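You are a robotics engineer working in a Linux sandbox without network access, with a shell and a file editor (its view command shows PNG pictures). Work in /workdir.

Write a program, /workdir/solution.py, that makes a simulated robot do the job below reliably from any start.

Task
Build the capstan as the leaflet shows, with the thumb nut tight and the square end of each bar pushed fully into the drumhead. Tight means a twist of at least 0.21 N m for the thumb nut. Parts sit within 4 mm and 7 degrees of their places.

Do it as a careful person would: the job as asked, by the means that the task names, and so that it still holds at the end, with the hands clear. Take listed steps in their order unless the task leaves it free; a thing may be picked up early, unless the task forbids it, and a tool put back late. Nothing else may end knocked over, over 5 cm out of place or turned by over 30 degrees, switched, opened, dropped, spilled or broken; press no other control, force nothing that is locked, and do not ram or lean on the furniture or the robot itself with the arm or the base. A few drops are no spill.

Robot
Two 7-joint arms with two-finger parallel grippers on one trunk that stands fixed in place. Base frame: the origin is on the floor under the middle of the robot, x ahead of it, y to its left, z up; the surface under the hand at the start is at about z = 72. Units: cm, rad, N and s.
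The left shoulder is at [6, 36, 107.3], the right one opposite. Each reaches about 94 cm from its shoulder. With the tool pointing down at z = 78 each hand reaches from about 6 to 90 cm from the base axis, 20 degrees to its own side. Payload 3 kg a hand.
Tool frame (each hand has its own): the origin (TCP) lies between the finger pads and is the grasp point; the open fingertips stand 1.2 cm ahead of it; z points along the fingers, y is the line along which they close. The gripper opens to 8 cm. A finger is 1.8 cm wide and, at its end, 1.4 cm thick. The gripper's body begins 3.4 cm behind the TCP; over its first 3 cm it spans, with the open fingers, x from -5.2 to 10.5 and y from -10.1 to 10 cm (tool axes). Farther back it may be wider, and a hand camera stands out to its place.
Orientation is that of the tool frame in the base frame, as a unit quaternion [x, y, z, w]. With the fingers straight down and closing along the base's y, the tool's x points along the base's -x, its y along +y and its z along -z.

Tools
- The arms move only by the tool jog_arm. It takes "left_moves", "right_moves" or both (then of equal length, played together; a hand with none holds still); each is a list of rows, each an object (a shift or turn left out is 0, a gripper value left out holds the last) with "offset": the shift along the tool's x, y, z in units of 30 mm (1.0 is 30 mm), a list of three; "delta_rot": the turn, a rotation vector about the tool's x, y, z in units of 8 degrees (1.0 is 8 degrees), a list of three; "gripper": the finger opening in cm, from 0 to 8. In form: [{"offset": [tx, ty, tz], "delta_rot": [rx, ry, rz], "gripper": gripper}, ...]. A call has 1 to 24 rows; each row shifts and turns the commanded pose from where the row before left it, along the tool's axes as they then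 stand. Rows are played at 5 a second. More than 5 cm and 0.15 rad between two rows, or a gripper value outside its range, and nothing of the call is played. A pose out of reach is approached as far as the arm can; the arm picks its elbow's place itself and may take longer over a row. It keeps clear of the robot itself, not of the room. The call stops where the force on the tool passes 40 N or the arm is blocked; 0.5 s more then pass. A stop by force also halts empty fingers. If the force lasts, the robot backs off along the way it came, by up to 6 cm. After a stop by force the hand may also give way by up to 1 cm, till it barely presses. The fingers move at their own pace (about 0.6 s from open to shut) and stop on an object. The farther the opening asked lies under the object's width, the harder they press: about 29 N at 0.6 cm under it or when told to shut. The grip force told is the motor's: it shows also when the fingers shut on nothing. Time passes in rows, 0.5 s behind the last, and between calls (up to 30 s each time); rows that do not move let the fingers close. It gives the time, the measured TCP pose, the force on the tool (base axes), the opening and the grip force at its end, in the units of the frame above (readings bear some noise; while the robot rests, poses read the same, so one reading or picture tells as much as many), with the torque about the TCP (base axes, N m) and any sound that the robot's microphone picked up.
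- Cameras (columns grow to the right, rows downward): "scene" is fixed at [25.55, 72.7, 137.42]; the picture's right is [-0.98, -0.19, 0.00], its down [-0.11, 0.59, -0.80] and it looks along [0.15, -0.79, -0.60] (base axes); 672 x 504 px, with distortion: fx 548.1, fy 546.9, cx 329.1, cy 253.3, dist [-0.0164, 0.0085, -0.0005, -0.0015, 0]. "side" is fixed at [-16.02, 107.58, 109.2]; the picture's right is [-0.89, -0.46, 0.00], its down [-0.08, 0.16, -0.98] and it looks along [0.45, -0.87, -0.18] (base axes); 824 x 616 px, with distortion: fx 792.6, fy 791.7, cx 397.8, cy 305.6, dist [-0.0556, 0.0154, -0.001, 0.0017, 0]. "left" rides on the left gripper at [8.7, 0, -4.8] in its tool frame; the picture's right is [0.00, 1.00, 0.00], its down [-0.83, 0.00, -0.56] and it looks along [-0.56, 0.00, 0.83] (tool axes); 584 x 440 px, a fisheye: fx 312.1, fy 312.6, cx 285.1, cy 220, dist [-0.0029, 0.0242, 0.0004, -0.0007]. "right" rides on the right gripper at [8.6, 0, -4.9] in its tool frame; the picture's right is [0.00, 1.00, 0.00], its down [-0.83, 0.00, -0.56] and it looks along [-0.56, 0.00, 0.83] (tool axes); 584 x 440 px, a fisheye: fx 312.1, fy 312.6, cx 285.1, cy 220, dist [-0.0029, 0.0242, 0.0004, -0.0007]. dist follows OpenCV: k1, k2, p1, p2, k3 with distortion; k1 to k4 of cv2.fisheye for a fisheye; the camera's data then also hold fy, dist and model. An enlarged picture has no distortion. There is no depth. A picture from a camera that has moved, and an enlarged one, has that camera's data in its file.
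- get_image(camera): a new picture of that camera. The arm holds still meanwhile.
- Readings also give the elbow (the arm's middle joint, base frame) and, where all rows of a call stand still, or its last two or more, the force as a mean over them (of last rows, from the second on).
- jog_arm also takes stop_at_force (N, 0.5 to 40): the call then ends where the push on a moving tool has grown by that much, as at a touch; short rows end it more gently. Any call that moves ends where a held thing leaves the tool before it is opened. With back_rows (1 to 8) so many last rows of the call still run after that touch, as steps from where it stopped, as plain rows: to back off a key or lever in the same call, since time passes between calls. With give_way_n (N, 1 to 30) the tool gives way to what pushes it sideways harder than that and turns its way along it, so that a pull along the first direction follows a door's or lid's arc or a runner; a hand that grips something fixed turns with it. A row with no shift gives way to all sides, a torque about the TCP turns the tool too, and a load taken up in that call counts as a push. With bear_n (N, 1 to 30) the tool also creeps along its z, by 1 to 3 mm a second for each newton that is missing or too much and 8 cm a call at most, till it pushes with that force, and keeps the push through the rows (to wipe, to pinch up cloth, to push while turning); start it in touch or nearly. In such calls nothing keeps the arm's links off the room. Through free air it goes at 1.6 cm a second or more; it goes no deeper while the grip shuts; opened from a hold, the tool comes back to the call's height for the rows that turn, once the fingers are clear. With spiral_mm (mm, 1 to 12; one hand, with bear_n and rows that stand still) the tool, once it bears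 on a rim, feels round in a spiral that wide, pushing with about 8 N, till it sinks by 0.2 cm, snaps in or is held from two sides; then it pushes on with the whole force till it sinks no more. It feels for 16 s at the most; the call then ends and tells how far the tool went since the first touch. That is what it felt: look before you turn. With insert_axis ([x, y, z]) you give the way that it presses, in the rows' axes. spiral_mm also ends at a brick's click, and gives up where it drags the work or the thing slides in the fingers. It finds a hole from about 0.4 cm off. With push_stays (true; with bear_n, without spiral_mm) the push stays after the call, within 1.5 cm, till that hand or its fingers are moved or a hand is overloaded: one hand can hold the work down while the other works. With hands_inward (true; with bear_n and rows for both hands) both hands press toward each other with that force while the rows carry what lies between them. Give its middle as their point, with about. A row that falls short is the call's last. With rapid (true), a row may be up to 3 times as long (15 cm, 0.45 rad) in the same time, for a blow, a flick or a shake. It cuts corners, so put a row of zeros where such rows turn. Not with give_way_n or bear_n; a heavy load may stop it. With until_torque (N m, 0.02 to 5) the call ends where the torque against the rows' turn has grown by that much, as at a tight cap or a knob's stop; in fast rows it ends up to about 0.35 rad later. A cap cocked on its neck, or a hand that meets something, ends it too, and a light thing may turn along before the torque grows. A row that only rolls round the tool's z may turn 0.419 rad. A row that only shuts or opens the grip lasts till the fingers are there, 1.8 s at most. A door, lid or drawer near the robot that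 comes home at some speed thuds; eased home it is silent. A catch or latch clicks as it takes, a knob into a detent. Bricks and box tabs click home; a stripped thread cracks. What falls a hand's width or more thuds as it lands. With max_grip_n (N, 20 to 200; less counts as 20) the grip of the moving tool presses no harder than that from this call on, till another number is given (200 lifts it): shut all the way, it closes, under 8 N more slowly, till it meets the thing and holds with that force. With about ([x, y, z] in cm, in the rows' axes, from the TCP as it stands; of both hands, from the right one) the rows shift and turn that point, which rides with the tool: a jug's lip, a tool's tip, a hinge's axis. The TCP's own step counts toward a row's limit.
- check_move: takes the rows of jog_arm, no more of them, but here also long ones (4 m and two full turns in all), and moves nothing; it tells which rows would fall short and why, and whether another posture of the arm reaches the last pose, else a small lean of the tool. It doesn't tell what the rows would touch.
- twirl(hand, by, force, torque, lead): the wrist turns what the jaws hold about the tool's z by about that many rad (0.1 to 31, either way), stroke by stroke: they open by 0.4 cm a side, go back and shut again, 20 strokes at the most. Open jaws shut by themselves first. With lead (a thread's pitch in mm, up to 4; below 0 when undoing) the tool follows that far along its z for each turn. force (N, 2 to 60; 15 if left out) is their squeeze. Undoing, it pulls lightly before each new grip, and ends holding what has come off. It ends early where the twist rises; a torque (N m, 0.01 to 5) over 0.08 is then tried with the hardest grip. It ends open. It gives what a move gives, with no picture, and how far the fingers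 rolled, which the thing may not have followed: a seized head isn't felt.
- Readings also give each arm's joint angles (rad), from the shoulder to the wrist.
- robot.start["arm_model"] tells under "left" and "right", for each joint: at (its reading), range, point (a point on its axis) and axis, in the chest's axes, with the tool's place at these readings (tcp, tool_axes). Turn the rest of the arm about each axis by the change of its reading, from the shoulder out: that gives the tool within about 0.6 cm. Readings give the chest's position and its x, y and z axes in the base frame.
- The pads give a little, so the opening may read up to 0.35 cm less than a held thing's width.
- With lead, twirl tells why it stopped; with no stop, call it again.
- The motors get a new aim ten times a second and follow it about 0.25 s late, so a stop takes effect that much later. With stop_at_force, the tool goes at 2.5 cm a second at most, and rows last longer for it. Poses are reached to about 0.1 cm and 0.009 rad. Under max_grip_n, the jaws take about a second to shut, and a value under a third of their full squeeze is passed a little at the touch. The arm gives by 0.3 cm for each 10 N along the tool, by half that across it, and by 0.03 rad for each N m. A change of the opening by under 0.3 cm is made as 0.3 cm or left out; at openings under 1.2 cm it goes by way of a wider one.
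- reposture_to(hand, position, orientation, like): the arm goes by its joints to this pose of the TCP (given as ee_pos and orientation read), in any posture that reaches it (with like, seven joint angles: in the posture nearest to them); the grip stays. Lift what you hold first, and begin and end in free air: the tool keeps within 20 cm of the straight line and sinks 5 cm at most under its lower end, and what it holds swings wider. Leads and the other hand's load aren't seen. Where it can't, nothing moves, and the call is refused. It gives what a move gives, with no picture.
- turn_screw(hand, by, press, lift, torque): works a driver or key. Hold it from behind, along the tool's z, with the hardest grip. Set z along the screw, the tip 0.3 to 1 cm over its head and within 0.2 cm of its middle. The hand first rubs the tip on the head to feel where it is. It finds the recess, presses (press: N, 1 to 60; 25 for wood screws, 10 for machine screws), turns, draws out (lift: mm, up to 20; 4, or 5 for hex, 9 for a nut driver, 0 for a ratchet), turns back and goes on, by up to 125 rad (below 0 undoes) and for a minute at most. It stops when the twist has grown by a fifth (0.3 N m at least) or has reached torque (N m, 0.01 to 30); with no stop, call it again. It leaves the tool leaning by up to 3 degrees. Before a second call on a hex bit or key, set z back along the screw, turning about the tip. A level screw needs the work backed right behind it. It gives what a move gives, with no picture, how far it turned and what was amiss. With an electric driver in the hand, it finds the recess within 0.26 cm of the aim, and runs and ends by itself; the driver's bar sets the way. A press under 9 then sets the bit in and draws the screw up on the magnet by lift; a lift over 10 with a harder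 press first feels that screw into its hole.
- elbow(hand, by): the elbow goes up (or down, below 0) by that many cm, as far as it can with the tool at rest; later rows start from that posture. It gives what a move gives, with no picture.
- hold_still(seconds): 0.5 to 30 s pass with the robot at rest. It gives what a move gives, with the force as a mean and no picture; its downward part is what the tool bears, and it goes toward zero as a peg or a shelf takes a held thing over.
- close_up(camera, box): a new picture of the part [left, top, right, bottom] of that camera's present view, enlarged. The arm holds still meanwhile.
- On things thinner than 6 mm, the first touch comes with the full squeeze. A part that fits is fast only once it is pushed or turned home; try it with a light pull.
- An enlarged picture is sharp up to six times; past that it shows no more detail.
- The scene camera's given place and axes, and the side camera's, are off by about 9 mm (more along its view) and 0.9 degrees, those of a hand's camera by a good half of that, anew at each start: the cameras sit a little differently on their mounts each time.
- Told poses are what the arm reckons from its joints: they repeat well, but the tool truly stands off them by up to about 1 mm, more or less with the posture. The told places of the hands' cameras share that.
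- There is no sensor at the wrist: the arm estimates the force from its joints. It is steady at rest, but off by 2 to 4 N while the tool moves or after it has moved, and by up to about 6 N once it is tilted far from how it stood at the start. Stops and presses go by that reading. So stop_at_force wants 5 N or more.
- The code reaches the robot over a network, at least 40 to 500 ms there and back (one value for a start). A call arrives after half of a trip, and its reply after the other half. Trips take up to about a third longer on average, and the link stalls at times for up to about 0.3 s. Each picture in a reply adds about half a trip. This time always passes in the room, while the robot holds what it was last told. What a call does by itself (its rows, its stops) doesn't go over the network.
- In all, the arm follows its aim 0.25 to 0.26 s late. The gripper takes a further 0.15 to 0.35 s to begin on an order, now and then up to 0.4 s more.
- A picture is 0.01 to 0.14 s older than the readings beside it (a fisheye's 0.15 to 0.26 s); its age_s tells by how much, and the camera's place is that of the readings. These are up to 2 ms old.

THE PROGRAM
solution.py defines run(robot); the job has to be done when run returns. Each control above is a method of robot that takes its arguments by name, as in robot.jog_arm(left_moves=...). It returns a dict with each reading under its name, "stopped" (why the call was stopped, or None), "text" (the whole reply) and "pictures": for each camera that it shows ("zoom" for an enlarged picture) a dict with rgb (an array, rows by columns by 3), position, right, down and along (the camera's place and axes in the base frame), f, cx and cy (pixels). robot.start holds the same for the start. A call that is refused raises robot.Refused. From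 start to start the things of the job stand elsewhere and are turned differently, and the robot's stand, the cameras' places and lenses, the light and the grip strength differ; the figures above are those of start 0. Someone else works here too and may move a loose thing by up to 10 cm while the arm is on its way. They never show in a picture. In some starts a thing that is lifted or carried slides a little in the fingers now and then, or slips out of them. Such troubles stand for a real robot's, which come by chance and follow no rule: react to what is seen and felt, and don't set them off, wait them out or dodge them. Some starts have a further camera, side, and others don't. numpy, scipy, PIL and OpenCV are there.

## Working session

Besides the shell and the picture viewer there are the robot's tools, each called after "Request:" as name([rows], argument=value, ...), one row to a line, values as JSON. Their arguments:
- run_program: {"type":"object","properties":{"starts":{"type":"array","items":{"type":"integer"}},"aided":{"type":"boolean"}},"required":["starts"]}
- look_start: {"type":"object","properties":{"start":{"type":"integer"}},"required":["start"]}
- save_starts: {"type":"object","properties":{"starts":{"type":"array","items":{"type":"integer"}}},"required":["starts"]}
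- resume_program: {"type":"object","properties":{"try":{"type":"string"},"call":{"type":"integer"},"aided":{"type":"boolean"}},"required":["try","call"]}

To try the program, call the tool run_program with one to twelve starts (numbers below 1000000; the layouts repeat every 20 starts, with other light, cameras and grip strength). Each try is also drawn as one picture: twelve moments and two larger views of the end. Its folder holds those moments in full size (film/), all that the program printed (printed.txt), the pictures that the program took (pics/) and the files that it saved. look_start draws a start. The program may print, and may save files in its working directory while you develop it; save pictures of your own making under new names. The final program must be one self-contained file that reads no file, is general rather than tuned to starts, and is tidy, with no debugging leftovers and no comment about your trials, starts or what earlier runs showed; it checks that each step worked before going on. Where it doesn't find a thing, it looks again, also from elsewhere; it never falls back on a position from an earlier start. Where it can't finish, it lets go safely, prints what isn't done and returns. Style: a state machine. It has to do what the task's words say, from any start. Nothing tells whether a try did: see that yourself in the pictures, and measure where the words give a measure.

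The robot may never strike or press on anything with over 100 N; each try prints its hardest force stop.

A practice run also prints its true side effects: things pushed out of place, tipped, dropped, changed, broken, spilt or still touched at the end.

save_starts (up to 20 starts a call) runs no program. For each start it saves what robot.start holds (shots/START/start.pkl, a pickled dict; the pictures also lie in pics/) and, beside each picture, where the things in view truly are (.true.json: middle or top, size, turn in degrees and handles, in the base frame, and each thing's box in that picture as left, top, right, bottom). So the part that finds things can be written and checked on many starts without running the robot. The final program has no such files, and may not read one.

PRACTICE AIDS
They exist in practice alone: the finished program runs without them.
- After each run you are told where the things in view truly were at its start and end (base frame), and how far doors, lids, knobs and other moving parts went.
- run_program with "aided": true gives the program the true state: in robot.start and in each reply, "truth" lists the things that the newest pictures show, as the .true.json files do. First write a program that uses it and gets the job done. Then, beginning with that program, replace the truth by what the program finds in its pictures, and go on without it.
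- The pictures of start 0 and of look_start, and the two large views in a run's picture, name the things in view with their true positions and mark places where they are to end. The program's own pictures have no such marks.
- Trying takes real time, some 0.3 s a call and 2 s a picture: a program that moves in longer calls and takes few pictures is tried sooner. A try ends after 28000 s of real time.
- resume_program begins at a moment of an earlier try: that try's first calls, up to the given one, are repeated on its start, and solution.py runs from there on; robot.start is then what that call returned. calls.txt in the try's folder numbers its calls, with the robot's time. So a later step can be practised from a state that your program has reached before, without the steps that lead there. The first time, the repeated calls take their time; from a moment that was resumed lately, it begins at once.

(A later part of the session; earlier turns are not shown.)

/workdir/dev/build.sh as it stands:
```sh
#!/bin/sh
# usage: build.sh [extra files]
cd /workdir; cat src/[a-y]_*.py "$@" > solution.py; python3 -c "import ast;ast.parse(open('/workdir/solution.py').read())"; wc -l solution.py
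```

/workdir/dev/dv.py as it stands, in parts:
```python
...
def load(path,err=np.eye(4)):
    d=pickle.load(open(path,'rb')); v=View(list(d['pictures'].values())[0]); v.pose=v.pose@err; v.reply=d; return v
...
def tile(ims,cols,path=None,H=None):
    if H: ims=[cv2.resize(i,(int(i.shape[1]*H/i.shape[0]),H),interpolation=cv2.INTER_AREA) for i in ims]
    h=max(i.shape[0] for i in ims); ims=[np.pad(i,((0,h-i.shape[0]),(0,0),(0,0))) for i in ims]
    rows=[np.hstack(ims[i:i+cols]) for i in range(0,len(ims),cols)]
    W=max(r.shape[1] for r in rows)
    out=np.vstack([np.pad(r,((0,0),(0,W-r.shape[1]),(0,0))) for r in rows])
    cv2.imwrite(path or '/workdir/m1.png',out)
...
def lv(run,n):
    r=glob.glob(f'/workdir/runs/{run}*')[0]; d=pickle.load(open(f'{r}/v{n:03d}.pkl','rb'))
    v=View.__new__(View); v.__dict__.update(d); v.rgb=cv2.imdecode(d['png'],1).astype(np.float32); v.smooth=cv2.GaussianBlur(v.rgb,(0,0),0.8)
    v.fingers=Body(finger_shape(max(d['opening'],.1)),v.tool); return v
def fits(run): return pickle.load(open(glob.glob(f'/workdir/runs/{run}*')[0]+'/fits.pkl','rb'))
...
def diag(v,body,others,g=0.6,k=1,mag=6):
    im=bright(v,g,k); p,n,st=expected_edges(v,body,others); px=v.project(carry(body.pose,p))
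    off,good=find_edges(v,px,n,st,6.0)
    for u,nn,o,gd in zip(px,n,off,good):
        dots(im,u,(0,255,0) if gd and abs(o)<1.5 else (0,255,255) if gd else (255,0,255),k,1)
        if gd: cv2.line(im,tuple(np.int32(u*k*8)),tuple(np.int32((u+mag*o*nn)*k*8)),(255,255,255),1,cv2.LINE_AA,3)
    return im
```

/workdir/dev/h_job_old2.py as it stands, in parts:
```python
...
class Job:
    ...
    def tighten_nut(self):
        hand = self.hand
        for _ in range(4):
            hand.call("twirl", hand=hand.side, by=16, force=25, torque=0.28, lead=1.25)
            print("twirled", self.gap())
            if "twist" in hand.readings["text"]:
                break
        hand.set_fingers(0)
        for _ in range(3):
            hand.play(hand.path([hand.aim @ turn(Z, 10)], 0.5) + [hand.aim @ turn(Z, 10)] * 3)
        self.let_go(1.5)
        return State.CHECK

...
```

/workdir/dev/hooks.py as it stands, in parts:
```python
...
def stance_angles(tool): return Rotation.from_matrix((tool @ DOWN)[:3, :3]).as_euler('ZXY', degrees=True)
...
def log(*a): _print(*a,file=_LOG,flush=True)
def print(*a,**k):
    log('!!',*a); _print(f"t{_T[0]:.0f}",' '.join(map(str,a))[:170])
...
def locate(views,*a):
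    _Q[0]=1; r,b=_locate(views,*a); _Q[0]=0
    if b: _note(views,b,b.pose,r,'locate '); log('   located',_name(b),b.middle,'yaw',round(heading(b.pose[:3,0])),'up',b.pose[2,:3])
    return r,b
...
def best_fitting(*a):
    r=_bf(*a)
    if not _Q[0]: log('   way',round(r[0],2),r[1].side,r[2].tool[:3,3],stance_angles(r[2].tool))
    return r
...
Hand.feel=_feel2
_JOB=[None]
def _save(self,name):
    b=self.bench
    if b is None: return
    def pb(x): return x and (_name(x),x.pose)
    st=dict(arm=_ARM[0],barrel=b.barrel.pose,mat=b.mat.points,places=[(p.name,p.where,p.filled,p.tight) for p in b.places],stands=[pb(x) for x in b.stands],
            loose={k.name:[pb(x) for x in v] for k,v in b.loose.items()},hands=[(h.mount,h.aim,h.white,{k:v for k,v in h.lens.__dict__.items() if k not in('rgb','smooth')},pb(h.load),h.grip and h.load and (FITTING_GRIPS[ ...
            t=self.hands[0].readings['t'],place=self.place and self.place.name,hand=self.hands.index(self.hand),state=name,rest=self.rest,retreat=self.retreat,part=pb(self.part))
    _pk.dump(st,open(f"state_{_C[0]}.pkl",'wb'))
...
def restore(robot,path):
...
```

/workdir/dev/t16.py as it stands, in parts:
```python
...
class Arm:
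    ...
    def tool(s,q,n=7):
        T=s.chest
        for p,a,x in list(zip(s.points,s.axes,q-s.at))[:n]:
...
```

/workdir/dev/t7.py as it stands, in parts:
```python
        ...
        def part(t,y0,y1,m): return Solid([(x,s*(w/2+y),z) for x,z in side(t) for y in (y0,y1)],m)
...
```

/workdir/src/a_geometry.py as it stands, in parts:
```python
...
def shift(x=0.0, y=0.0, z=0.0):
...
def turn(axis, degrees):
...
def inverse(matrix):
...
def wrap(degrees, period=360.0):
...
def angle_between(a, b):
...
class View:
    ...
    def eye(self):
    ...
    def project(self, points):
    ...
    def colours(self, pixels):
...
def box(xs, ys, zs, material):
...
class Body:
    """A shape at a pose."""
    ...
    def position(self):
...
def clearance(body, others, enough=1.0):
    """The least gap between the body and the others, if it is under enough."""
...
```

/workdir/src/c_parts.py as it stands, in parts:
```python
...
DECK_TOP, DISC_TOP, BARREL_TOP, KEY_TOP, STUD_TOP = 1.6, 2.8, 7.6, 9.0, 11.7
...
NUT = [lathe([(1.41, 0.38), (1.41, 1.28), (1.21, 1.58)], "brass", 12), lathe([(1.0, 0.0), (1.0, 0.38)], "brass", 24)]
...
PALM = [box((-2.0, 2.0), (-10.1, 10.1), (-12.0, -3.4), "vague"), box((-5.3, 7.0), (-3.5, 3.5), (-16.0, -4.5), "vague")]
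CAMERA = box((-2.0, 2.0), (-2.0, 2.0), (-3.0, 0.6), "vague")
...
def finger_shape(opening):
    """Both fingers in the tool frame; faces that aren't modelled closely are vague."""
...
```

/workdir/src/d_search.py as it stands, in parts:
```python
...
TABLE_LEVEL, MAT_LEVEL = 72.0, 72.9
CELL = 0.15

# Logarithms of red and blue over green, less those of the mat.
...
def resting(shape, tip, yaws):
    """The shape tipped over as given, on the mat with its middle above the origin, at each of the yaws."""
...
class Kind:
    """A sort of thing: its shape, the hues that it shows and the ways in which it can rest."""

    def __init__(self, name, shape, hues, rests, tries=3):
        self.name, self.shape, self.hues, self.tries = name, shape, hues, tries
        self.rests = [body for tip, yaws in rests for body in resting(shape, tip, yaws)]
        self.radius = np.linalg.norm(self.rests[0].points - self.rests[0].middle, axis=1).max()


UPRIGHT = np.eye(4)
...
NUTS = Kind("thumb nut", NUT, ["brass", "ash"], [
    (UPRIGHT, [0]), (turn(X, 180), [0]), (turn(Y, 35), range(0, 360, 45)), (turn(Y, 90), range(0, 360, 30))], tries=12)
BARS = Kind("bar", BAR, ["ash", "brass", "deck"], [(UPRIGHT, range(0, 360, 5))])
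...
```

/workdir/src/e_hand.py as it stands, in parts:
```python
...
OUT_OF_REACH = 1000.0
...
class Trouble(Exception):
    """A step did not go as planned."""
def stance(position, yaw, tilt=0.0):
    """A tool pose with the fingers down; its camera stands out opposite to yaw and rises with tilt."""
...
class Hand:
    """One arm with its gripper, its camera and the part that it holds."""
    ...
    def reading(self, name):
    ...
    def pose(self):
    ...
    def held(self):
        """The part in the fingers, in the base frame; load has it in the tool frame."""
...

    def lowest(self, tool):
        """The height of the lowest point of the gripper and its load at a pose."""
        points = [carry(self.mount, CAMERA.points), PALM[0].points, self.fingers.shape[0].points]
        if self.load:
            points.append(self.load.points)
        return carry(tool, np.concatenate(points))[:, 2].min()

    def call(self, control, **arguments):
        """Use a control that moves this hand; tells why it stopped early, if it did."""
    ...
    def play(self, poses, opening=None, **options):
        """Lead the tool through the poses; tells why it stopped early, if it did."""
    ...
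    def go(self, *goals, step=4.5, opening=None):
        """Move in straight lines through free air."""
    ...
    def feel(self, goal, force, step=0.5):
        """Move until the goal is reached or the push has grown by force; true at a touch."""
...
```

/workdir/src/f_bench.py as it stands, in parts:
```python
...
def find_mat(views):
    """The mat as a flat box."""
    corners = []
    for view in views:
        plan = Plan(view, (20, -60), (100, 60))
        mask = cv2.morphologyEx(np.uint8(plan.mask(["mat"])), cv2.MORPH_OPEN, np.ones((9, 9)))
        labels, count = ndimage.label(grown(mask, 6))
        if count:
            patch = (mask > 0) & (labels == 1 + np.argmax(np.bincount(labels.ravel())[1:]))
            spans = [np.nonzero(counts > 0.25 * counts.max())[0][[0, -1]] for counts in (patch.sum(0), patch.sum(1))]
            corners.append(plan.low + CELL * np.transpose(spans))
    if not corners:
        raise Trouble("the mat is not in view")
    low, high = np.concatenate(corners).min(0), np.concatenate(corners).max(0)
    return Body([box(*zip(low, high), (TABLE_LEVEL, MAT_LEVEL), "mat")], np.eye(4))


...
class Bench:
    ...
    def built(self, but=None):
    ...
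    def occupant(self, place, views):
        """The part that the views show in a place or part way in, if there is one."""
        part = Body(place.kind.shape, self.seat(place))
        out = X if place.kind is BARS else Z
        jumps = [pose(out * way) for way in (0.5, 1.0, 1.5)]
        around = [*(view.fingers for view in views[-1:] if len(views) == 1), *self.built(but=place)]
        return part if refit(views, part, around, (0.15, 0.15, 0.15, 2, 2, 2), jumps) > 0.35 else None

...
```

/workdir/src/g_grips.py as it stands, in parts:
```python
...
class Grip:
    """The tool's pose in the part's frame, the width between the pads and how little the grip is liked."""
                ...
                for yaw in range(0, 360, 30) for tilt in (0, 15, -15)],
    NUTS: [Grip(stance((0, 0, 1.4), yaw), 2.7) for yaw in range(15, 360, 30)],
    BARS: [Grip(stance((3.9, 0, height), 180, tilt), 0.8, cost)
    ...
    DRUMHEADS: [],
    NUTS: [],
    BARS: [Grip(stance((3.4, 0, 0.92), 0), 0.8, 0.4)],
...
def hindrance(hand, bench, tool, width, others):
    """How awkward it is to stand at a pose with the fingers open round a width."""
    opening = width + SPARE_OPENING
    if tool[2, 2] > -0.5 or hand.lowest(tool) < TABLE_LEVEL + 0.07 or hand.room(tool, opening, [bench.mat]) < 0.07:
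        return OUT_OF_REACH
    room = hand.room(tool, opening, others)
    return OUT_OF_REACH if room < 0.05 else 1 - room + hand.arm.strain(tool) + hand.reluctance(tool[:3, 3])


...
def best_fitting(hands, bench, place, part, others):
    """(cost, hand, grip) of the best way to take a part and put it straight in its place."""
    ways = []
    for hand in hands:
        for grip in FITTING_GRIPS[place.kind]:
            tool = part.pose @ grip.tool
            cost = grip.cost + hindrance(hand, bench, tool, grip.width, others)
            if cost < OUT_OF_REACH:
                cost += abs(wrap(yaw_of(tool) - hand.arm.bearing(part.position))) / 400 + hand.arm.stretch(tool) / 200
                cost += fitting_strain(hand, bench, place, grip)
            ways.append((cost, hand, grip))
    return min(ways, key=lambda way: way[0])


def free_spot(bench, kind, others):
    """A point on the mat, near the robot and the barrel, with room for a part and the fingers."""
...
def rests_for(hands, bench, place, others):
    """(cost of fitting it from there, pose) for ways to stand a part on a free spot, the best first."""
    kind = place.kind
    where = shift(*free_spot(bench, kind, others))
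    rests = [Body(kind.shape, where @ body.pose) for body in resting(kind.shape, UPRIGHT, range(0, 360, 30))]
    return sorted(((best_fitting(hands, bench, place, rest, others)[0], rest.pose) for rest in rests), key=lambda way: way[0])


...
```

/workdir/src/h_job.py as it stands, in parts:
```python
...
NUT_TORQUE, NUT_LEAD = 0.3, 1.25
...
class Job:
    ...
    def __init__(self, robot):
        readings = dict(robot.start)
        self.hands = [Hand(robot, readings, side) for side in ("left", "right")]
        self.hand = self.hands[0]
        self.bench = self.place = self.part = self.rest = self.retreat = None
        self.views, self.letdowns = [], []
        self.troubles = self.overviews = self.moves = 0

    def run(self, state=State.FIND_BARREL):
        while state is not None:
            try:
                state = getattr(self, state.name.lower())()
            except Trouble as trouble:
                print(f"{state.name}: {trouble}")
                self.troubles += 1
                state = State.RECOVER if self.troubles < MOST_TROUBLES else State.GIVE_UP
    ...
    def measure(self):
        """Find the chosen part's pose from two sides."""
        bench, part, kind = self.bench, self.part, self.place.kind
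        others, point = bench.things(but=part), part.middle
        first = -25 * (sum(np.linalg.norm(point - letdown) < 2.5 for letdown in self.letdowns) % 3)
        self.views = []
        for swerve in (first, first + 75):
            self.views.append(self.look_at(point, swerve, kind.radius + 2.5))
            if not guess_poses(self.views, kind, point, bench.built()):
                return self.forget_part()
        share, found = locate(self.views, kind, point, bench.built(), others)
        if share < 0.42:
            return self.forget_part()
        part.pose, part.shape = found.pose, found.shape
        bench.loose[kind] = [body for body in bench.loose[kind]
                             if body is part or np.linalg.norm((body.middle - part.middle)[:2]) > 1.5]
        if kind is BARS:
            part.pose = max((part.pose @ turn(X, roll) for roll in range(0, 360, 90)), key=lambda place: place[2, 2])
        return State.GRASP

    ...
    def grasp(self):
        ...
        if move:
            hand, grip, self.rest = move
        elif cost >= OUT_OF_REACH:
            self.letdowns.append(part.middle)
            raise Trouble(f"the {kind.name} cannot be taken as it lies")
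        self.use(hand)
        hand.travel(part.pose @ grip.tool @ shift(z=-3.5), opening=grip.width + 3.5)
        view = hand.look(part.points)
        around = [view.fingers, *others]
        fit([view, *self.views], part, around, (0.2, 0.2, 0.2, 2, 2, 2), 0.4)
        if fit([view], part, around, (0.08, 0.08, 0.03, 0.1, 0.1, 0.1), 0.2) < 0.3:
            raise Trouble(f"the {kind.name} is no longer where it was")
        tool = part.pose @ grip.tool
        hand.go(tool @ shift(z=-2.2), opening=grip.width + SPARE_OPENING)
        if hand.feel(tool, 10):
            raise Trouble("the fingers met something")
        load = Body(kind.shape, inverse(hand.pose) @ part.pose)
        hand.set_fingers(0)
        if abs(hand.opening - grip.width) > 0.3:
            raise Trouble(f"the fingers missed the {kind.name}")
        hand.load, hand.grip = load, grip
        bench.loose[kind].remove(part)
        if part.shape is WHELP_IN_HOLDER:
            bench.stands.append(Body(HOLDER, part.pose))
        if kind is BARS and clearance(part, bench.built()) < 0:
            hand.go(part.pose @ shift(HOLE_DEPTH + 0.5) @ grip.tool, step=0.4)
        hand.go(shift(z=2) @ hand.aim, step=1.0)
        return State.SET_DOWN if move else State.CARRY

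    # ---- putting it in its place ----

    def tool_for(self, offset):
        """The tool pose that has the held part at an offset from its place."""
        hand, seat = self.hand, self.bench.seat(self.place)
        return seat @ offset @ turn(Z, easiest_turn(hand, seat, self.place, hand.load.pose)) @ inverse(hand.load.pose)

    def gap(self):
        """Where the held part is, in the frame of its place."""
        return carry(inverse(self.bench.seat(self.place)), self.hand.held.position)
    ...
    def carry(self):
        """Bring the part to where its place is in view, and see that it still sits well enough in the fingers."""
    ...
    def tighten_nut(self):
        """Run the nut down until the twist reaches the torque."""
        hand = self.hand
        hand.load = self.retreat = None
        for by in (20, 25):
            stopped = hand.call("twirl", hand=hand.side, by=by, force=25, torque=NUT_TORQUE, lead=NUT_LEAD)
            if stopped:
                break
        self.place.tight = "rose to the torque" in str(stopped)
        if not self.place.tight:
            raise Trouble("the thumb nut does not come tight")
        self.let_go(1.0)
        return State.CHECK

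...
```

```bash
cd /workdir; cat src/b_fit.py; python3 -c "
exec(open('dev/dv.py').read())
ims=[]
for run,ns in (('029_start39',(91,92,99,100)),('029_start27',(83,84,93)),('029_start25',(74,))):
    F=fits(run)
    for n in ns:
        v=lv(run,n); f=[f for f in F if n in f[1] and f[0]=='NUT'][0]
        ims.append(diag(v,Body(NUT,f[3]),[]))
tile(ims,4,H=380)"
```

```text
# ----------------------------------------------------------------------------
# Fitting shapes to the edges in pictures
# ----------------------------------------------------------------------------

# The colours of faces that look up. Only their ratios are used, so light and colour cast drop out.
COLOURS = {
    "mat": (40, 44, 43), "deck": (110, 84, 55), "steel": (52, 50, 45), "iron": (38, 33, 28),
    "oak": (54, 30, 17), "brass": (105, 74, 24), "drum": (99, 60, 36), "red": (100, 37, 28),
    "ash": (108, 82, 41), "holder": (100, 96, 85), "pad": (44, 39, 33), "hand": (160, 148, 126),
    "vague": (60, 60, 60),
}
DARK = 5.0
MOSTLY_HUE = np.eye(3) - 0.7 / 3

# How far (cm) a hand may stand from where its joints put it.
ARM_PLAY = 0.04


def tint(colours):
    """Logarithmic colour in which brightness counts far less than hue."""
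    return np.log(np.asarray(colours, float) + DARK) @ MOSTLY_HUE


def expected_edges(view, body, others, spacing=5.0):
    """The edges of the body that should show in a view: points, normals in the picture, colour steps."""
    eye = carry(inverse(body.pose), view.eye)
    pixel = np.linalg.norm(eye - body.shape[0].middle) / view.focal[0]
    parts = [solid.outline(eye, body.pose[2, :3], spacing * pixel) for solid in body.shape]
    points, tangents = (np.concatenate(part) for part in zip(*parts))
    pixels = view.project(carry(body.pose, points))
    along = unit(view.project(carry(body.pose, points + 0.01 * tangents)) - pixels)
    keep = view.shows(pixels, 5)
    points, pixels, normals = points[keep], pixels[keep], along[keep, ::-1] * (1, -1)
    sides = np.concatenate([pixels + d * normals for d in (-0.7, 0.7, -2.5, 2.5)])
    reach, material, owner, rise = (a.reshape(4, -1) for a in cast([body, *others], view.eye, view.rays(sides)))
    colours = np.array([COLOURS[name] for name in material.ravel()], float).reshape(4, -1, 3)
    tints = tint(colours * np.exp(0.7 * (rise[..., None] - 1)))
    steps = tints[1] - tints[0]
    keep = (np.linalg.norm(steps, axis=1) > 0.15) & (material != "vague").all(0) & (owner[:2] == 0).any(0)
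    keep &= (np.linalg.norm(tints[2:] - tints[:2], axis=2) < 0.12).all(0)
    keep &= (reach[:2] > np.linalg.norm(points - eye, axis=1) - 0.15 - 3 * pixel).all(0)
    return points[keep], normals[keep], steps[keep]


def find_edges(view, pixels, normals, steps, reach):
    """Along each normal, the offset of the picture's edge that best shows the colour step."""
    offsets = np.arange(-np.ceil(reach) - 3, np.ceil(reach) + 3.1, 0.5)
    line = pixels[:, None] + offsets[:, None] * normals[:, None]
    beside = normals[:, None, ::-1] * (1.5, -1.5)
    profile = sum(view.colours(line + k * beside) for k in (-1, 0, 1)) / 3
    slope = np.linalg.norm(profile[:, 6:-4] - profile[:, 4:-6], axis=2)
    tints = tint(profile)
    seen = tints[:, 10:] - tints[:, :-10]
    size, wanted = np.linalg.norm(seen, axis=2), np.linalg.norm(steps, axis=1)[:, None]
    likeness = np.einsum("nmc,nc->nm", seen, steps) / (size * wanted + 1e-9)
    score = np.clip((likeness - 0.5) * 2, 0, 1) * np.minimum(size / wanted, 1)
    offsets = offsets[5:-5]
    peak = (slope[:, 1:-1] >= slope[:, :-2]) & (slope[:, 1:-1] > slope[:, 2:]) & (slope[:, 1:-1] > 0.8)
    score = score[:, 1:-1] * peak * view.shows(line[:, 6:-6])
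    best = np.argmax(score * np.exp(-0.7 * (offsets[1:-1] / reach) ** 2), axis=1)
    rows = np.arange(len(best))
    a, b, c = (slope[rows, best + k] for k in range(3))
    fine = 0.25 * (a - c) / np.minimum(a - 2 * b + c, -1e-6)
    return offsets[best + 1] + np.clip(fine, -0.5, 0.5), score[rows, best] > 0.25


def adjust(pairs, others, arrange, spread, reach):
    """Fit parameters so that each (view, body) pair's edges lie on those in the picture.

    arrange(parameters) sets the poses, spread is each parameter's expected size and reach (cm)
    is how far the edges may be off at first. Gives the share of the edges that were found.
    """
    spread = np.asarray(spread, float)
    values = np.zeros(len(spread))
    share = 0.0
    for stage in (reach, 0.6 * reach, 0.3 * reach, 0.12 * reach, 0.0, 0.0):
        arrange(values)
        matches, expected = [], 0
        for view, body in pairs:
            points, normals, steps = expected_edges(view, body, [o for o in others if o is not body])
            expected += len(points)
            if len(points):
                places = carry(body.pose, points)
                window = max(3.0, stage * view.focal[0] / np.linalg.norm(places.mean(0) - view.eye))
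                pixels = view.project(places)
                offset, good = find_edges(view, pixels, normals, steps, window)
                goal = np.sum(pixels * normals, 1) + offset
                matches.append((view, body, points[good], normals[good], goal[good], window))
        if sum(len(m[2]) for m in matches) < 12:
            return 0.0
        scale = np.concatenate([np.full(len(m[2]), m[5] / 4) for m in matches])

        def misses(trial):
            arrange(trial)
            return np.concatenate([np.sum(view.project(carry(body.pose, points)) * normals, 1) - goal
                                   for view, body, points, normals, goal, _ in matches])

        miss = misses(values)
        slopes = np.column_stack([(misses(values + 1e-3 * step) - miss) / 1e-3 for step in np.diag(spread)])
        change = np.zeros(len(spread))
        for _ in range(8):
            weight = 1 / (1 + ((miss + slopes @ change) / scale) ** 2) ** 2 / (8 * scale**2)
            normal = slopes.T @ (slopes * weight[:, None]) + np.eye(len(spread))
            change = -np.linalg.solve(normal, slopes.T @ (weight * miss) + values / spread)
        values = values + change * spread
        share = np.sum(np.abs(misses(values)) < 1.5) / expected
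    return share


def fit(views, body, others, spread, reach, pivot=None):
    """Move the body onto its edges; spread is in cm and degrees, in the axes of pivot."""
    start = body.pose
    pivot = start if pivot is None else pivot
    spread = np.asarray(spread, float) * np.repeat([1, np.pi / 180], 3)
    free = spread > 0
    views = [copy(view) for view in views]
    places = [view.pose for view in views]

    def arrange(values):
        step = np.zeros(6)
        step[free] = values[:free.sum()]
        body.pose = pivot @ twist(step) @ inverse(pivot) @ start
        for view, place, play in zip(views, places, values[free.sum():].reshape(-1, 2)):
            view.pose = place @ shift(*play)

    plays = np.full(2 * len(views) if len(views) > 1 else 0, ARM_PLAY)
    return adjust([(view, body) for view in views], others, arrange, np.r_[spread[free], plays], reach)


def refit(views, body, others, spread, jumps, pivot=None):
    """Like fit, for a body that may also have made one of the jumps, given in the axes of pivot."""
    start = body.pose
    pivot = start if pivot is None else pivot
    results = []
    for jump in (np.eye(4), *jumps):
        body.pose = pivot @ jump @ inverse(pivot) @ start
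        share = fit(views, body, others, spread, 0.4, pivot)
        results.append((share - (0.04 if results else 0.0), share, body.pose))
    _, share, body.pose = max(results, key=lambda result: result[0])
    return share


def agreement(views, body, others):
    """The share of the body's edges that the pictures show just where they should be."""
    found = []
    for view in views:
        points, normals, steps = expected_edges(view, body, others)
        if len(points):
            offset, good = find_edges(view, view.project(carry(body.pose, points)), normals, steps, 4.0)
            found.append(good & (np.abs(offset) < 2.5))
    return np.concatenate(found).mean() if found else 0.0
```

View /workdir/m1.png

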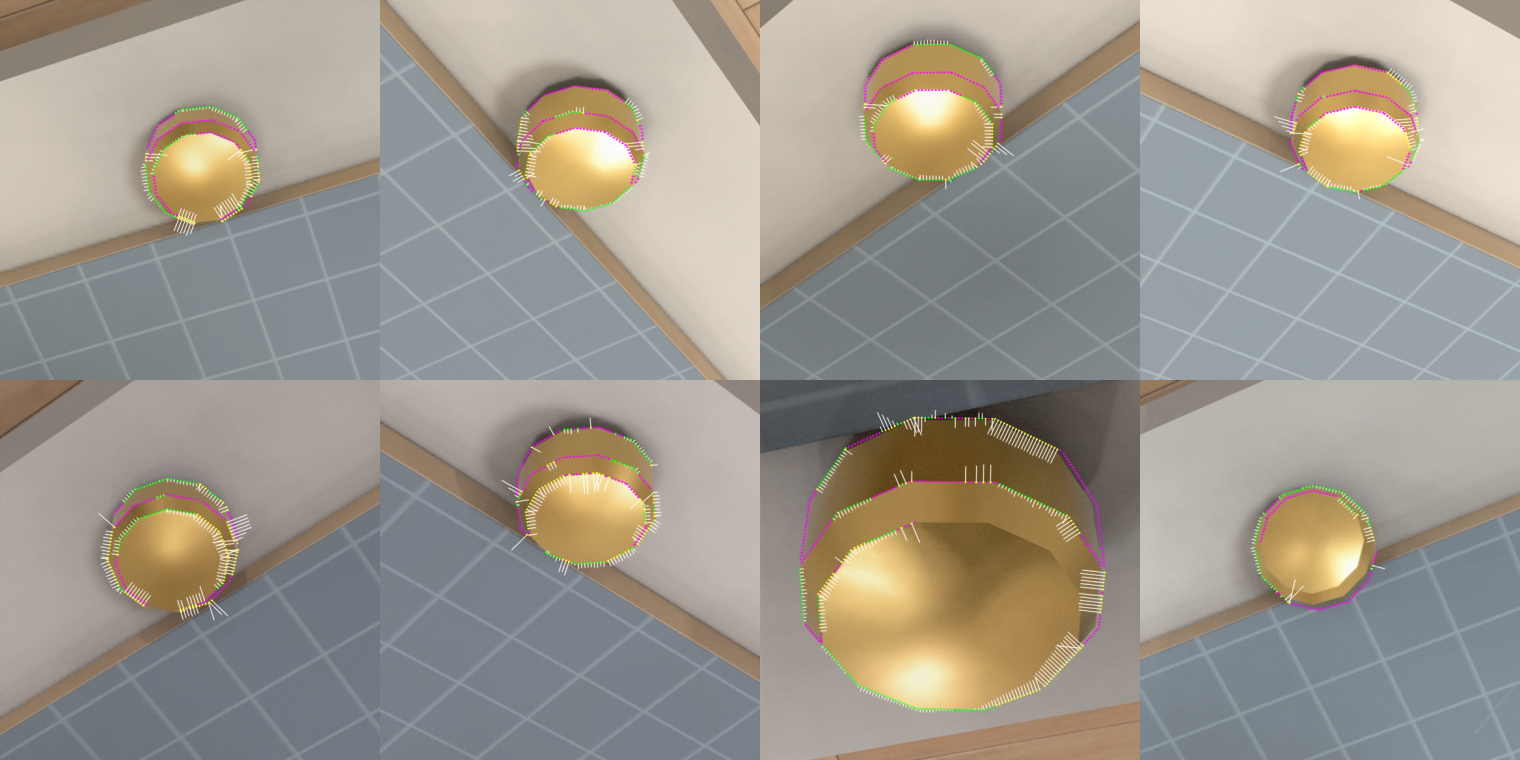

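```bash
cd /workdir; python3 - <<'E'
import re
def sub(f,a,b,n=1):
    s=open(f).read(); assert s.count(a)>=1,(f,a); assert n!=1 or s.count(a)==1,(f,a,s.count(a)); open(f,'w').write(s.replace(a,b))
sub('src/b_fit.py','''"mat": (40, 44, 43), "deck": (110, 84, 55), "steel": (52, 50, 45), "iron": (38, 33, 28),
    "oak": (54, 30, 17), "brass": (105, 74, 24), "drum": (99, 60, 36), "red": (100, 37, 28),
    "ash": (108, 82, 41), "holder": (100, 96, 85), "pad": (44, 39, 33), "hand": (160, 148, 126),
    "vague": (60, 60, 60),''','''"mat": (40, 44, 43), "table": (79, 73, 60), "deck": (110, 84, 55), "steel": (52, 50, 45),
    "iron": (38, 33, 28), "oak": (54, 30, 17), "brass": (105, 74, 24), "drum": (99, 60, 36),
    "red": (100, 37, 28), "ash": (108, 82, 41), "holder": (100, 96, 85), "pad": (44, 39, 33),
    "hand": (160, 148, 126), "vague": (60, 60, 60),''')
sub('src/d_search.py','''CELL = 0.15
''','''TABLE = Body([box((0, 120), (-90, 90), (TABLE_LEVEL - 2, TABLE_LEVEL), "table")], np.eye(4))
CELL = 0.15
''')
sub('src/e_hand.py','''    def lowest(self, tool):
        """The height of the lowest point of the gripper and its load at a pose."""
        points = [carry(self.mount, CAMERA.points), PALM[0].points, self.fingers.shape[0].points]
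''','''    def lowest(self, tool, opening=None):
        """The height of the lowest point of the gripper and its load at a pose."""
        fingers = self.fingers.shape if opening is None else finger_shape(round(opening, 1))
        points = [carry(self.mount, CAMERA.points), *(solid.points for solid in fingers + PALM)]
''')
sub('src/f_bench.py','''    low, high = np.concatenate(corners).min(0), np.concatenate(corners).max(0)
''','''    low, high = np.concatenate(corners).min(0) - 0.25, np.concatenate(corners).max(0) + 0.25
''')
sub('src/g_grips.py','''    NUTS: [Grip(stance((0, 0, 1.4), yaw), 2.7) for yaw in range(15, 360, 30)],''',
'''    NUTS: [Grip(stance((0, 0, 1.4), yaw), 2.72, abs(wrap(yaw - 15, 30)) / 50) for yaw in np.arange(0, 360, 7.5)],''')
sub('src/g_grips.py','''    NUTS: [],''','''    NUTS: [Grip(stance((0, 0, 1.8), yaw), 2.72, 0.3) for yaw in np.arange(0, 360, 7.5)],''')
sub('src/g_grips.py','''    if tool[2, 2] > -0.5 or hand.lowest(tool) < TABLE_LEVEL + 0.07 or hand.room(tool, opening, [bench.mat]) < 0.07:
        return OUT_OF_REACH
    room = hand.room(tool, opening, others)
''','''    lowest = hand.lowest(tool, opening)
    if tool[2, 2] > -0.5 or lowest < TABLE_LEVEL + 0.1:
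        return OUT_OF_REACH
    room = hand.room(tool, opening, others if lowest > MAT_LEVEL + 0.1 else [*others, bench.mat])
''')
sub('src/g_grips.py','''    ways = []
    for hand in hands:
''','''    ways = [(OUT_OF_REACH, None, None)]
    for hand in hands if place.kind is not NUTS or angle_between(part.pose[:3, 2], Z) < 10 else ():
''')
sub('src/g_grips.py','''resting(kind.shape, UPRIGHT, range(0, 360, 30))]''','''resting(kind.shape, UPRIGHT, yaws)]''')
sub('src/g_grips.py','''    where = shift(*free_spot(bench, kind, others))
''','''    where = shift(*free_spot(bench, kind, others))
    yaws = range(0, 360, 30) if len(place.turns) == 1 else (0, 15)
''')
sub('src/h_job.py','''        share, found = locate(self.views, kind, point, bench.built(), others)
        if share < 0.42:''','''        share, found = locate(self.views, kind, point, bench.built(), [*others, bench.mat, TABLE])
        if share < 0.4:''')
sub('src/h_job.py','''        around = [view.fingers, *others]
''','''        around = [view.fingers, *others, bench.mat, TABLE]
''')
sub('src/h_job.py','''        for by in (20, 25):
            stopped = hand.call("twirl", hand=hand.side, by=by, force=25, torque=NUT_TORQUE, lead=NUT_LEAD)
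''','''        for _ in range(4):
            stopped = hand.call("twirl", hand=hand.side, by=20, force=25, torque=NUT_TORQUE, lead=NUT_LEAD)
''')
sub('dev/hooks.py',"if not _Q[0]: log('   way',round(r[0],2),r[1].side,r[2].tool[:3,3],stance_angles(r[2].tool))","if not _Q[0]: log('   way',round(r[0],2),r[1] and (r[1].side,r[2].tool[:3,3],stance_angles(r[2].tool)))")
E
python3 -c "
exec(open('dev/dv.py').read())
for run,ns,mat in (('029_start39',(91,92),(49.5,-33)),('029_start39',(99,100),(49.5,-33)),('029_start27',(83,84),(39.5,-28)),('029_start25',(74,75),(39.5,-23))):
    F=fits(run); f=[f for f in F if ns[0] in f[1] and f[0]=='NUT'][0]
    M=Body([box((mat[0]-.1,mat[0]+33),(mat[1],mat[1]+66),(72,72.9),'mat')],np.eye(4))
    vs=[lv(run,n) for n in ns]
    s,b=locate(vs,NUTS,f[3][:3,3]+[0.3,0.2,1],[],[M,TABLE]); print(run,f[4],s,b.middle,b.pose[2,:3])
"
cat > dev/res.py <<'E'

def run(robot):
    job=restore(robot,'/workdir/runs/029_start20/state_289.pkl')
    h=job.hand
    for i in range(4):
        r=h.call("twirl", hand=h.side, by=-20, force=25, lead=-NUT_LEAD)
        print(i,r,h.opening,h.pose[:3,3],h.readings['text'][-300:].replace('\n',' | '))
        if r or h.opening<3: break
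    h.go(shift(z=2)@h.aim,step=1.0); print(h.opening,h.reading('ft_force'))
E
ls runs/029_start20/state_2[89]*; dev/build.sh dev/hooks.py dev/res.py; sed -n 285,292p runs/029_start20/calls.txt | cut -c1-150
```

```text
029_start39 0.42350332594235035 0.4166666666666667 [47.946 21.923 72.792] [ 0.    -0.002  1.   ]
029_start39 0.4074844074844075 0.36610878661087864 [47.951 21.922 72.796] [-0.004  0.004  1.   ]
029_start27 0.5030800821355236 0.4791666666666667 [37.832 13.737 72.792] [-0.001 -0.002  1.   ]
029_start25 0.509375 0.4890282131661442 [38.396 21.767 73.224] [-0.549  0.215  0.808]
runs/029_start20/state_287.pkl
runs/029_start20/state_289.pkl
runs/029_start20/state_297.pkl
1803 solution.py
285 499.4 s close_up
286 501.2 s jog_arm
287 503.1 s jog_arm
288 570.2 s twirl
289 632.9 s twirl
290 634.2 s jog_arm
291 635.5 s jog_arm
292 637.1 s jog_arm
```

```bash
cd /workdir; python3 -c "
exec(open('dev/dv.py').read())
ims=[]
for run,ns,mat in (('029_start39',(91,92,99,100),(49.5,-33)),('029_start27',(83,84,93),(39.5,-28)),('029_start25',(74,),(39.5,-23))):
    F=fits(run);M=Body([box((mat[0]-.1,mat[0]+33),(mat[1],mat[1]+66),(72,72.9),'mat')],np.eye(4))
    for n in ns:
        v=lv(run,n); f=[f for f in F if n in f[1] and f[0]=='NUT'][0]
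        im=diag(v,Body(NUT,f[3]),[M,TABLE],k=2); c=(v.project(Body(NUT,f[3]).middle)*2).astype(int); r=int(2*2*v.focal[0]/np.linalg.norm(v.eye-f[3][:3,3]))
        ims.append(cv2.resize(cv2.getRectSubPix(im,(2*r,2*r),tuple(map(float,c))),(380,380)))
        b=Body(NUT,f[3]); 
        print(n,v.colours(v.project(carry(b.pose,[[0,0,1.6],[1.37,0,.8],[-1.37,0,.8],[0,1.37,.8],[0,-1.37,.8],[-3,0,0],[0,3,0],[5,0,.9]]))).round().tolist())
tile(ims,4,H=380)"
```

```text
91 [[214.0, 154.0, 60.0], [145.0, 101.0, 38.0], [120.0, 89.0, 46.0], [127.0, 111.0, 89.0], [133.0, 96.0, 44.0], [160.0, 150.0, 135.0], [155.0, 145.0, 131.0], [83.0, 94.0, 98.0]]
92 [[213.0, 156.0, 64.0], [178.0, 128.0, 50.0], [141.0, 105.0, 55.0], [190.0, 139.0, 57.0], [123.0, 87.0, 36.0], [187.0, 174.0, 157.0], [194.0, 180.0, 161.0], [96.0, 106.0, 111.0]]
99 [[192.0, 135.0, 52.0], [145.0, 100.0, 38.0], [136.0, 100.0, 47.0], [142.0, 104.0, 50.0], [155.0, 108.0, 41.0], [186.0, 172.0, 153.0], [184.0, 172.0, 152.0], [77.0, 85.0, 88.0]]
100 [[225.0, 163.0, 67.0], [190.0, 136.0, 54.0], [163.0, 118.0, 51.0], [221.0, 163.0, 68.0], [137.0, 102.0, 59.0], [213.0, 198.0, 178.0], [219.0, 204.0, 183.0], [107.0, 120.0, 127.0]]
83 [[149.0, 102.0, 41.0], [104.0, 69.0, 26.0], [95.0, 71.0, 42.0], [103.0, 81.0, 57.0], [113.0, 77.0, 31.0], [128.0, 118.0, 112.0], [128.0, 119.0, 113.0], [66.0, 73.0, 81.0]]
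84 [[162.0, 113.0, 46.0], [137.0, 94.0, 39.0], [117.0, 83.0, 39.0], [168.0, 121.0, 53.0], [93.0, 67.0, 34.0], [157.0, 145.0, 139.0], [153.0, 142.0, 135.0], [73.0, 81.0, 92.0]]
93 [[123.0, 84.0, 36.0], [56.0, 34.0, 7.0], [154.0, 107.0, 45.0], [110.0, 77.0, 35.0], [72.0, 64.0, 55.0], [119.0, 111.0, 103.0], [107.0, 100.0, 95.0], [39.0, 42.0, 45.0]]
74 [[170.0, 124.0, 53.0], [132.0, 92.0, 38.0], [66.0, 63.0, 52.0], [125.0, 91.0, 42.0], [114.0, 89.0, 54.0], [103.0, 118.0, 127.0], [96.0, 76.0, 55.0], [92.0, 84.0, 77.0]]
```

View /workdir/m1.png

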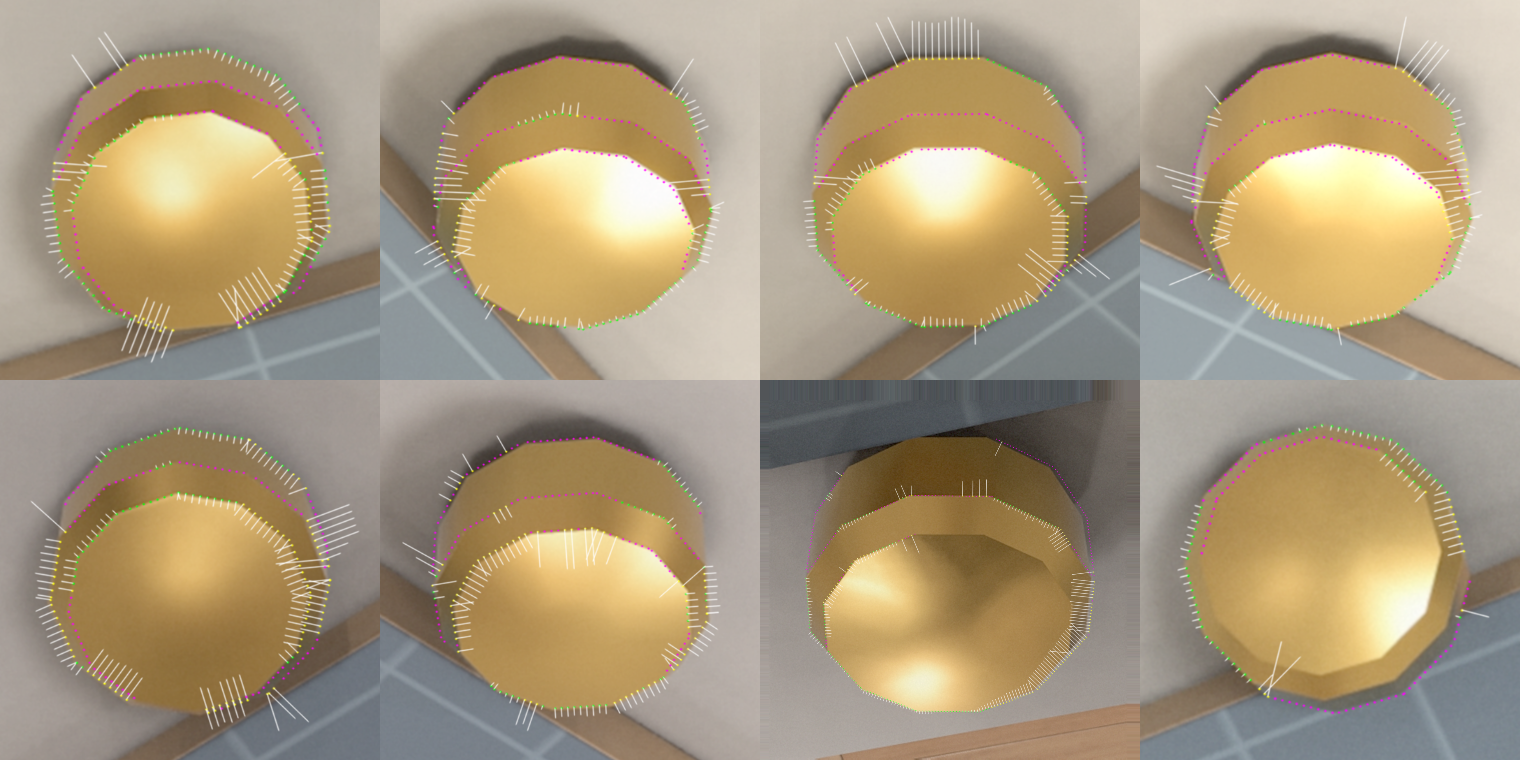

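Request:
resume_program(try="029_start20", call=289)

```text
start 20: the program ran to its end; ended at 796 s after 4 calls; force stops 0; side effects: capstan nut is still touched; picture: runs/030_start20/film.png
truly, at the start (base frame, cm): capstan whelp middle [55.5, 18.5, 75.8], turned -90.0 degrees; capstan whelp middle [55.5, 24.0, 75.8], turned -90.0 degrees; capstan whelp middle [49.5, 18.5, 75.8], turned -90.0 degrees; capstan whelp middle [49.5, 24.0, 75.8], turned -90.0 degrees; capstan whelp middle [43.5, 18.5, 75.8], turned -90.0 degrees; capstan whelp middle [43.5, 24.0, 75.8], turned -90.0 degrees; drumhead middle [31.8, 3.1, 74.5], turned 87.0 degrees; capstan bar middle [56.5, -24.0, 74.1], turned -90.0 degrees; capstan bar middle [52.3, -24.0, 74.1], turned -90.0 degrees; capstan bar middle [48.1, -24.0, 74.1], turned -90.0 degrees; capstan bar middle [43.9, -24.0, 74.1], turned -90.0 degrees; capstan bar middle [39.7, -24.0, 74.1], turned -90.0 degrees; capstan bar middle [35.5, -24.0, 74.1], turned -90.0 degrees; thumb nut middle [39.1, 31.1, 73.8], turned -21.0 degrees; capstan barrel middle [49.0, 0.0, 78.7], turned -90.0 degrees; capstan board middle [46.0, 0.0, 72.9], turned -90.0 degrees
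truly, at the end (base frame, cm): capstan whelp middle [50.9, -1.5, 77.4], turned -31.0 degrees; capstan whelp middle [45.9, -1.4, 77.4], turned -152.0 degrees; capstan whelp middle [48.5, 2.9, 77.4], turned 88.0 degrees; capstan whelp middle [46.0, 1.5, 77.4], turned 149.0 degrees; capstan whelp middle [48.3, -2.9, 77.4], turned -92.0 degrees; capstan whelp middle [51.0, 1.4, 77.4], turned 29.0 degrees; drumhead middle [48.4, 0.0, 82.1], turned 88.0 degrees; capstan bar middle [56.5, -24.0, 74.1], turned -90.0 degrees; capstan bar middle [52.3, -24.0, 74.1], turned -90.0 degrees; capstan bar middle [48.1, -24.0, 74.1], turned -90.0 degrees; capstan bar middle [43.9, -24.0, 74.1], turned -90.0 degrees; capstan bar middle [39.7, -24.0, 74.1], turned -90.0 degrees; capstan bar middle [35.5, -24.0, 74.1], turned -90.0 degrees; thumb nut middle [48.4, 0.0, 88.0], turned 77.0 degrees; capstan barrel middle [48.4, 0.0, 78.7], turned -91.0 degrees; capstan board middle [46.0, 0.0, 72.9], turned -90.0 degrees
t700 0 None 4.16 [48.41 -0.06 85.61] 21, -0.01] | right_grip_width: 7.96 | right_gripper_force: 0.0 | right_joint angles: [0.002, -0.894, 0.0, 2.85, -0.003, 1.187, 0.0] | righ
t763 1 None 4.16 [48.43  0.01 85.91] 15, -0.05] | right_grip_width: 7.96 | right_gripper_force: 0.1 | right_joint angles: [0.002, -0.894, 0.0, 2.85, -0.003, 1.187, 0.0] | righ
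t794 2 it has come off its thread and is still held 2.68 [48.4   0.09 86.51] : 0.0 | right_joint angles: [0.002, -0.894, 0.0, 2.85, -0.003, 1.187, 0.0] | right_elbow: [-13.39,
t796 2.68 [-0.2 -0.8 -1.1]
```

```bash
cd /workdir; cat > dev/sub.py <<'E'
def sub(f,a,b,n=1):
    f='/workdir/'+f; s=open(f).read(); assert s.count(a)>=1,(f,a); assert n!=1 or s.count(a)==1,(f,a,s.count(a)); open(f,'w').write(s.replace(a,b))
E
python3 - <<'E'
exec(open('dev/sub.py').read())
sub('src/b_fit.py','''"mat": (40, 44, 43), "table": (79, 73, 60), "deck": (110, 84, 55), "steel": (52, 50, 45),
    "iron": (38, 33, 28), "oak": (54, 30, 17), "brass": (105, 74, 24), "drum": (99, 60, 36),
    "red": (100, 37, 28), "ash": (108, 82, 41), "holder": (100, 96, 85), "pad": (44, 39, 33),
    "hand": (160, 148, 126), "vague": (60, 60, 60),''','''"mat": (40, 44, 43), "deck": (110, 84, 55), "steel": (52, 50, 45), "iron": (38, 33, 28),
    "oak": (54, 30, 17), "brass": (105, 74, 24), "drum": (99, 60, 36), "red": (100, 37, 28),
    "ash": (108, 82, 41), "holder": (100, 96, 85), "pad": (44, 39, 33), "hand": (160, 148, 126),
    "vague": (60, 60, 60),''')
sub('src/d_search.py','''TABLE = Body([box((0, 120), (-90, 90), (TABLE_LEVEL - 2, TABLE_LEVEL), "table")], np.eye(4))
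''','')
sub('src/d_search.py','''    """A sort of thing: its shape, the hues that it shows and the ways in which it can rest."""

    def __init__(self, name, shape, hues, rests, tries=3):
        self.name, self.shape, self.hues, self.tries = name, shape, hues, tries
''','''    """A sort of thing: its shape, its hues, the ways in which it can rest and the share of edges that shows it."""

    def __init__(self, name, shape, hues, rests, tries=3, enough=0.42):
        self.name, self.shape, self.hues, self.tries, self.enough = name, shape, hues, tries, enough
''')
sub('src/d_search.py','''range(0, 360, 30))], tries=12)''','''range(0, 360, 30))], 12, 0.3)''')
sub('src/h_job.py','''        share, found = locate(self.views, kind, point, bench.built(), [*others, bench.mat, TABLE])
        if share < 0.4:''','''        share, found = locate(self.views, kind, point, bench.built(), others)
        if share < kind.enough:''')
sub('src/h_job.py','''        around = [view.fingers, *others, bench.mat, TABLE]
''','''        around = [view.fingers, *others]
''')
sub('src/h_job.py','''0.1, 0.1, 0.1), 0.2) < 0.3:''','''0.1, 0.1, 0.1), 0.2) < 0.7 * kind.enough:''')
sub('src/f_bench.py','''jumps) > 0.35 else None''','''jumps) > 0.8 * place.kind.enough else None''')
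sub('src/h_job.py','''        hand.load, hand.grip = load, grip
        bench.loose[kind].remove(part)
''','''        if kind is NUTS and clearance(part, [bench.barrel]) < 0 and part.position[2] > MAT_LEVEL + KEY_TOP:
            self.unscrew_nut()
        hand.load, hand.grip = load, grip
        bench.loose[kind].remove(part)
''')
sub('src/h_job.py','''    # ---- putting it in its place ----
''','''    def unscrew_nut(self):
        """Take off a nut that sits on the stud without being tight."""
        hand = self.hand
        for _ in range(4):
            if "come off" in str(hand.call("twirl", hand=hand.side, by=-20, force=25, lead=-NUT_LEAD)):
                return
        raise Trouble("the thumb nut does not come off")

    # ---- putting it in its place ----
''')
sub('src/h_job.py','''        hand = self.hand
        for force in (10, 14):
            hand.feel(self.tool_for(goal), force, 0.2)
            if self.gap()[2] < 0.25:
                return
        hand.play([hand.aim] * 3, bear_n=12, spiral_mm=3, insert_axis=(-hand.pose[2, :3]).tolist())
        if self.gap()[2] > 0.25:
            raise Trouble(f"the {self.place.kind.name} does not go in")
''','''        hand = self.hand
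        hand.feel(self.tool_for(goal), 10, 0.2)
        if self.gap()[2] > 0.25:
            wiggle = [hand.held.pose @ turn(Z, yaw) @ inverse(hand.load.pose) for yaw in (0, 1.5, 3, 1.5, 0, -1.5, -3, -1.5, 0)]
            hand.play(wiggle, bear_n=12)
        if self.gap()[2] > 0.25:
            hand.feel(self.tool_for(goal), 14, 0.2)
        if self.gap()[2] > 0.25:
            hand.play([hand.aim] * 3, bear_n=12, spiral_mm=3, insert_axis=(-hand.pose[2, :3]).tolist())
        if self.gap()[2] > 0.25:
            raise Trouble(f"the {self.place.kind.name} does not go in")
''')
sub('dev/hooks.py','''_JOB=[None]
''','''_JOB=[None]
_play=Hand.play
def _play2(self,*a,**k):
    r=_play(self,*a,**k)
    if 'bear_n' in k and self.load: log('   gap',_JOB[0].gap())
    return r
Hand.play=_play2
''')
E
dev/build.sh dev/hooks.py
```

```text
1812 solution.py
```

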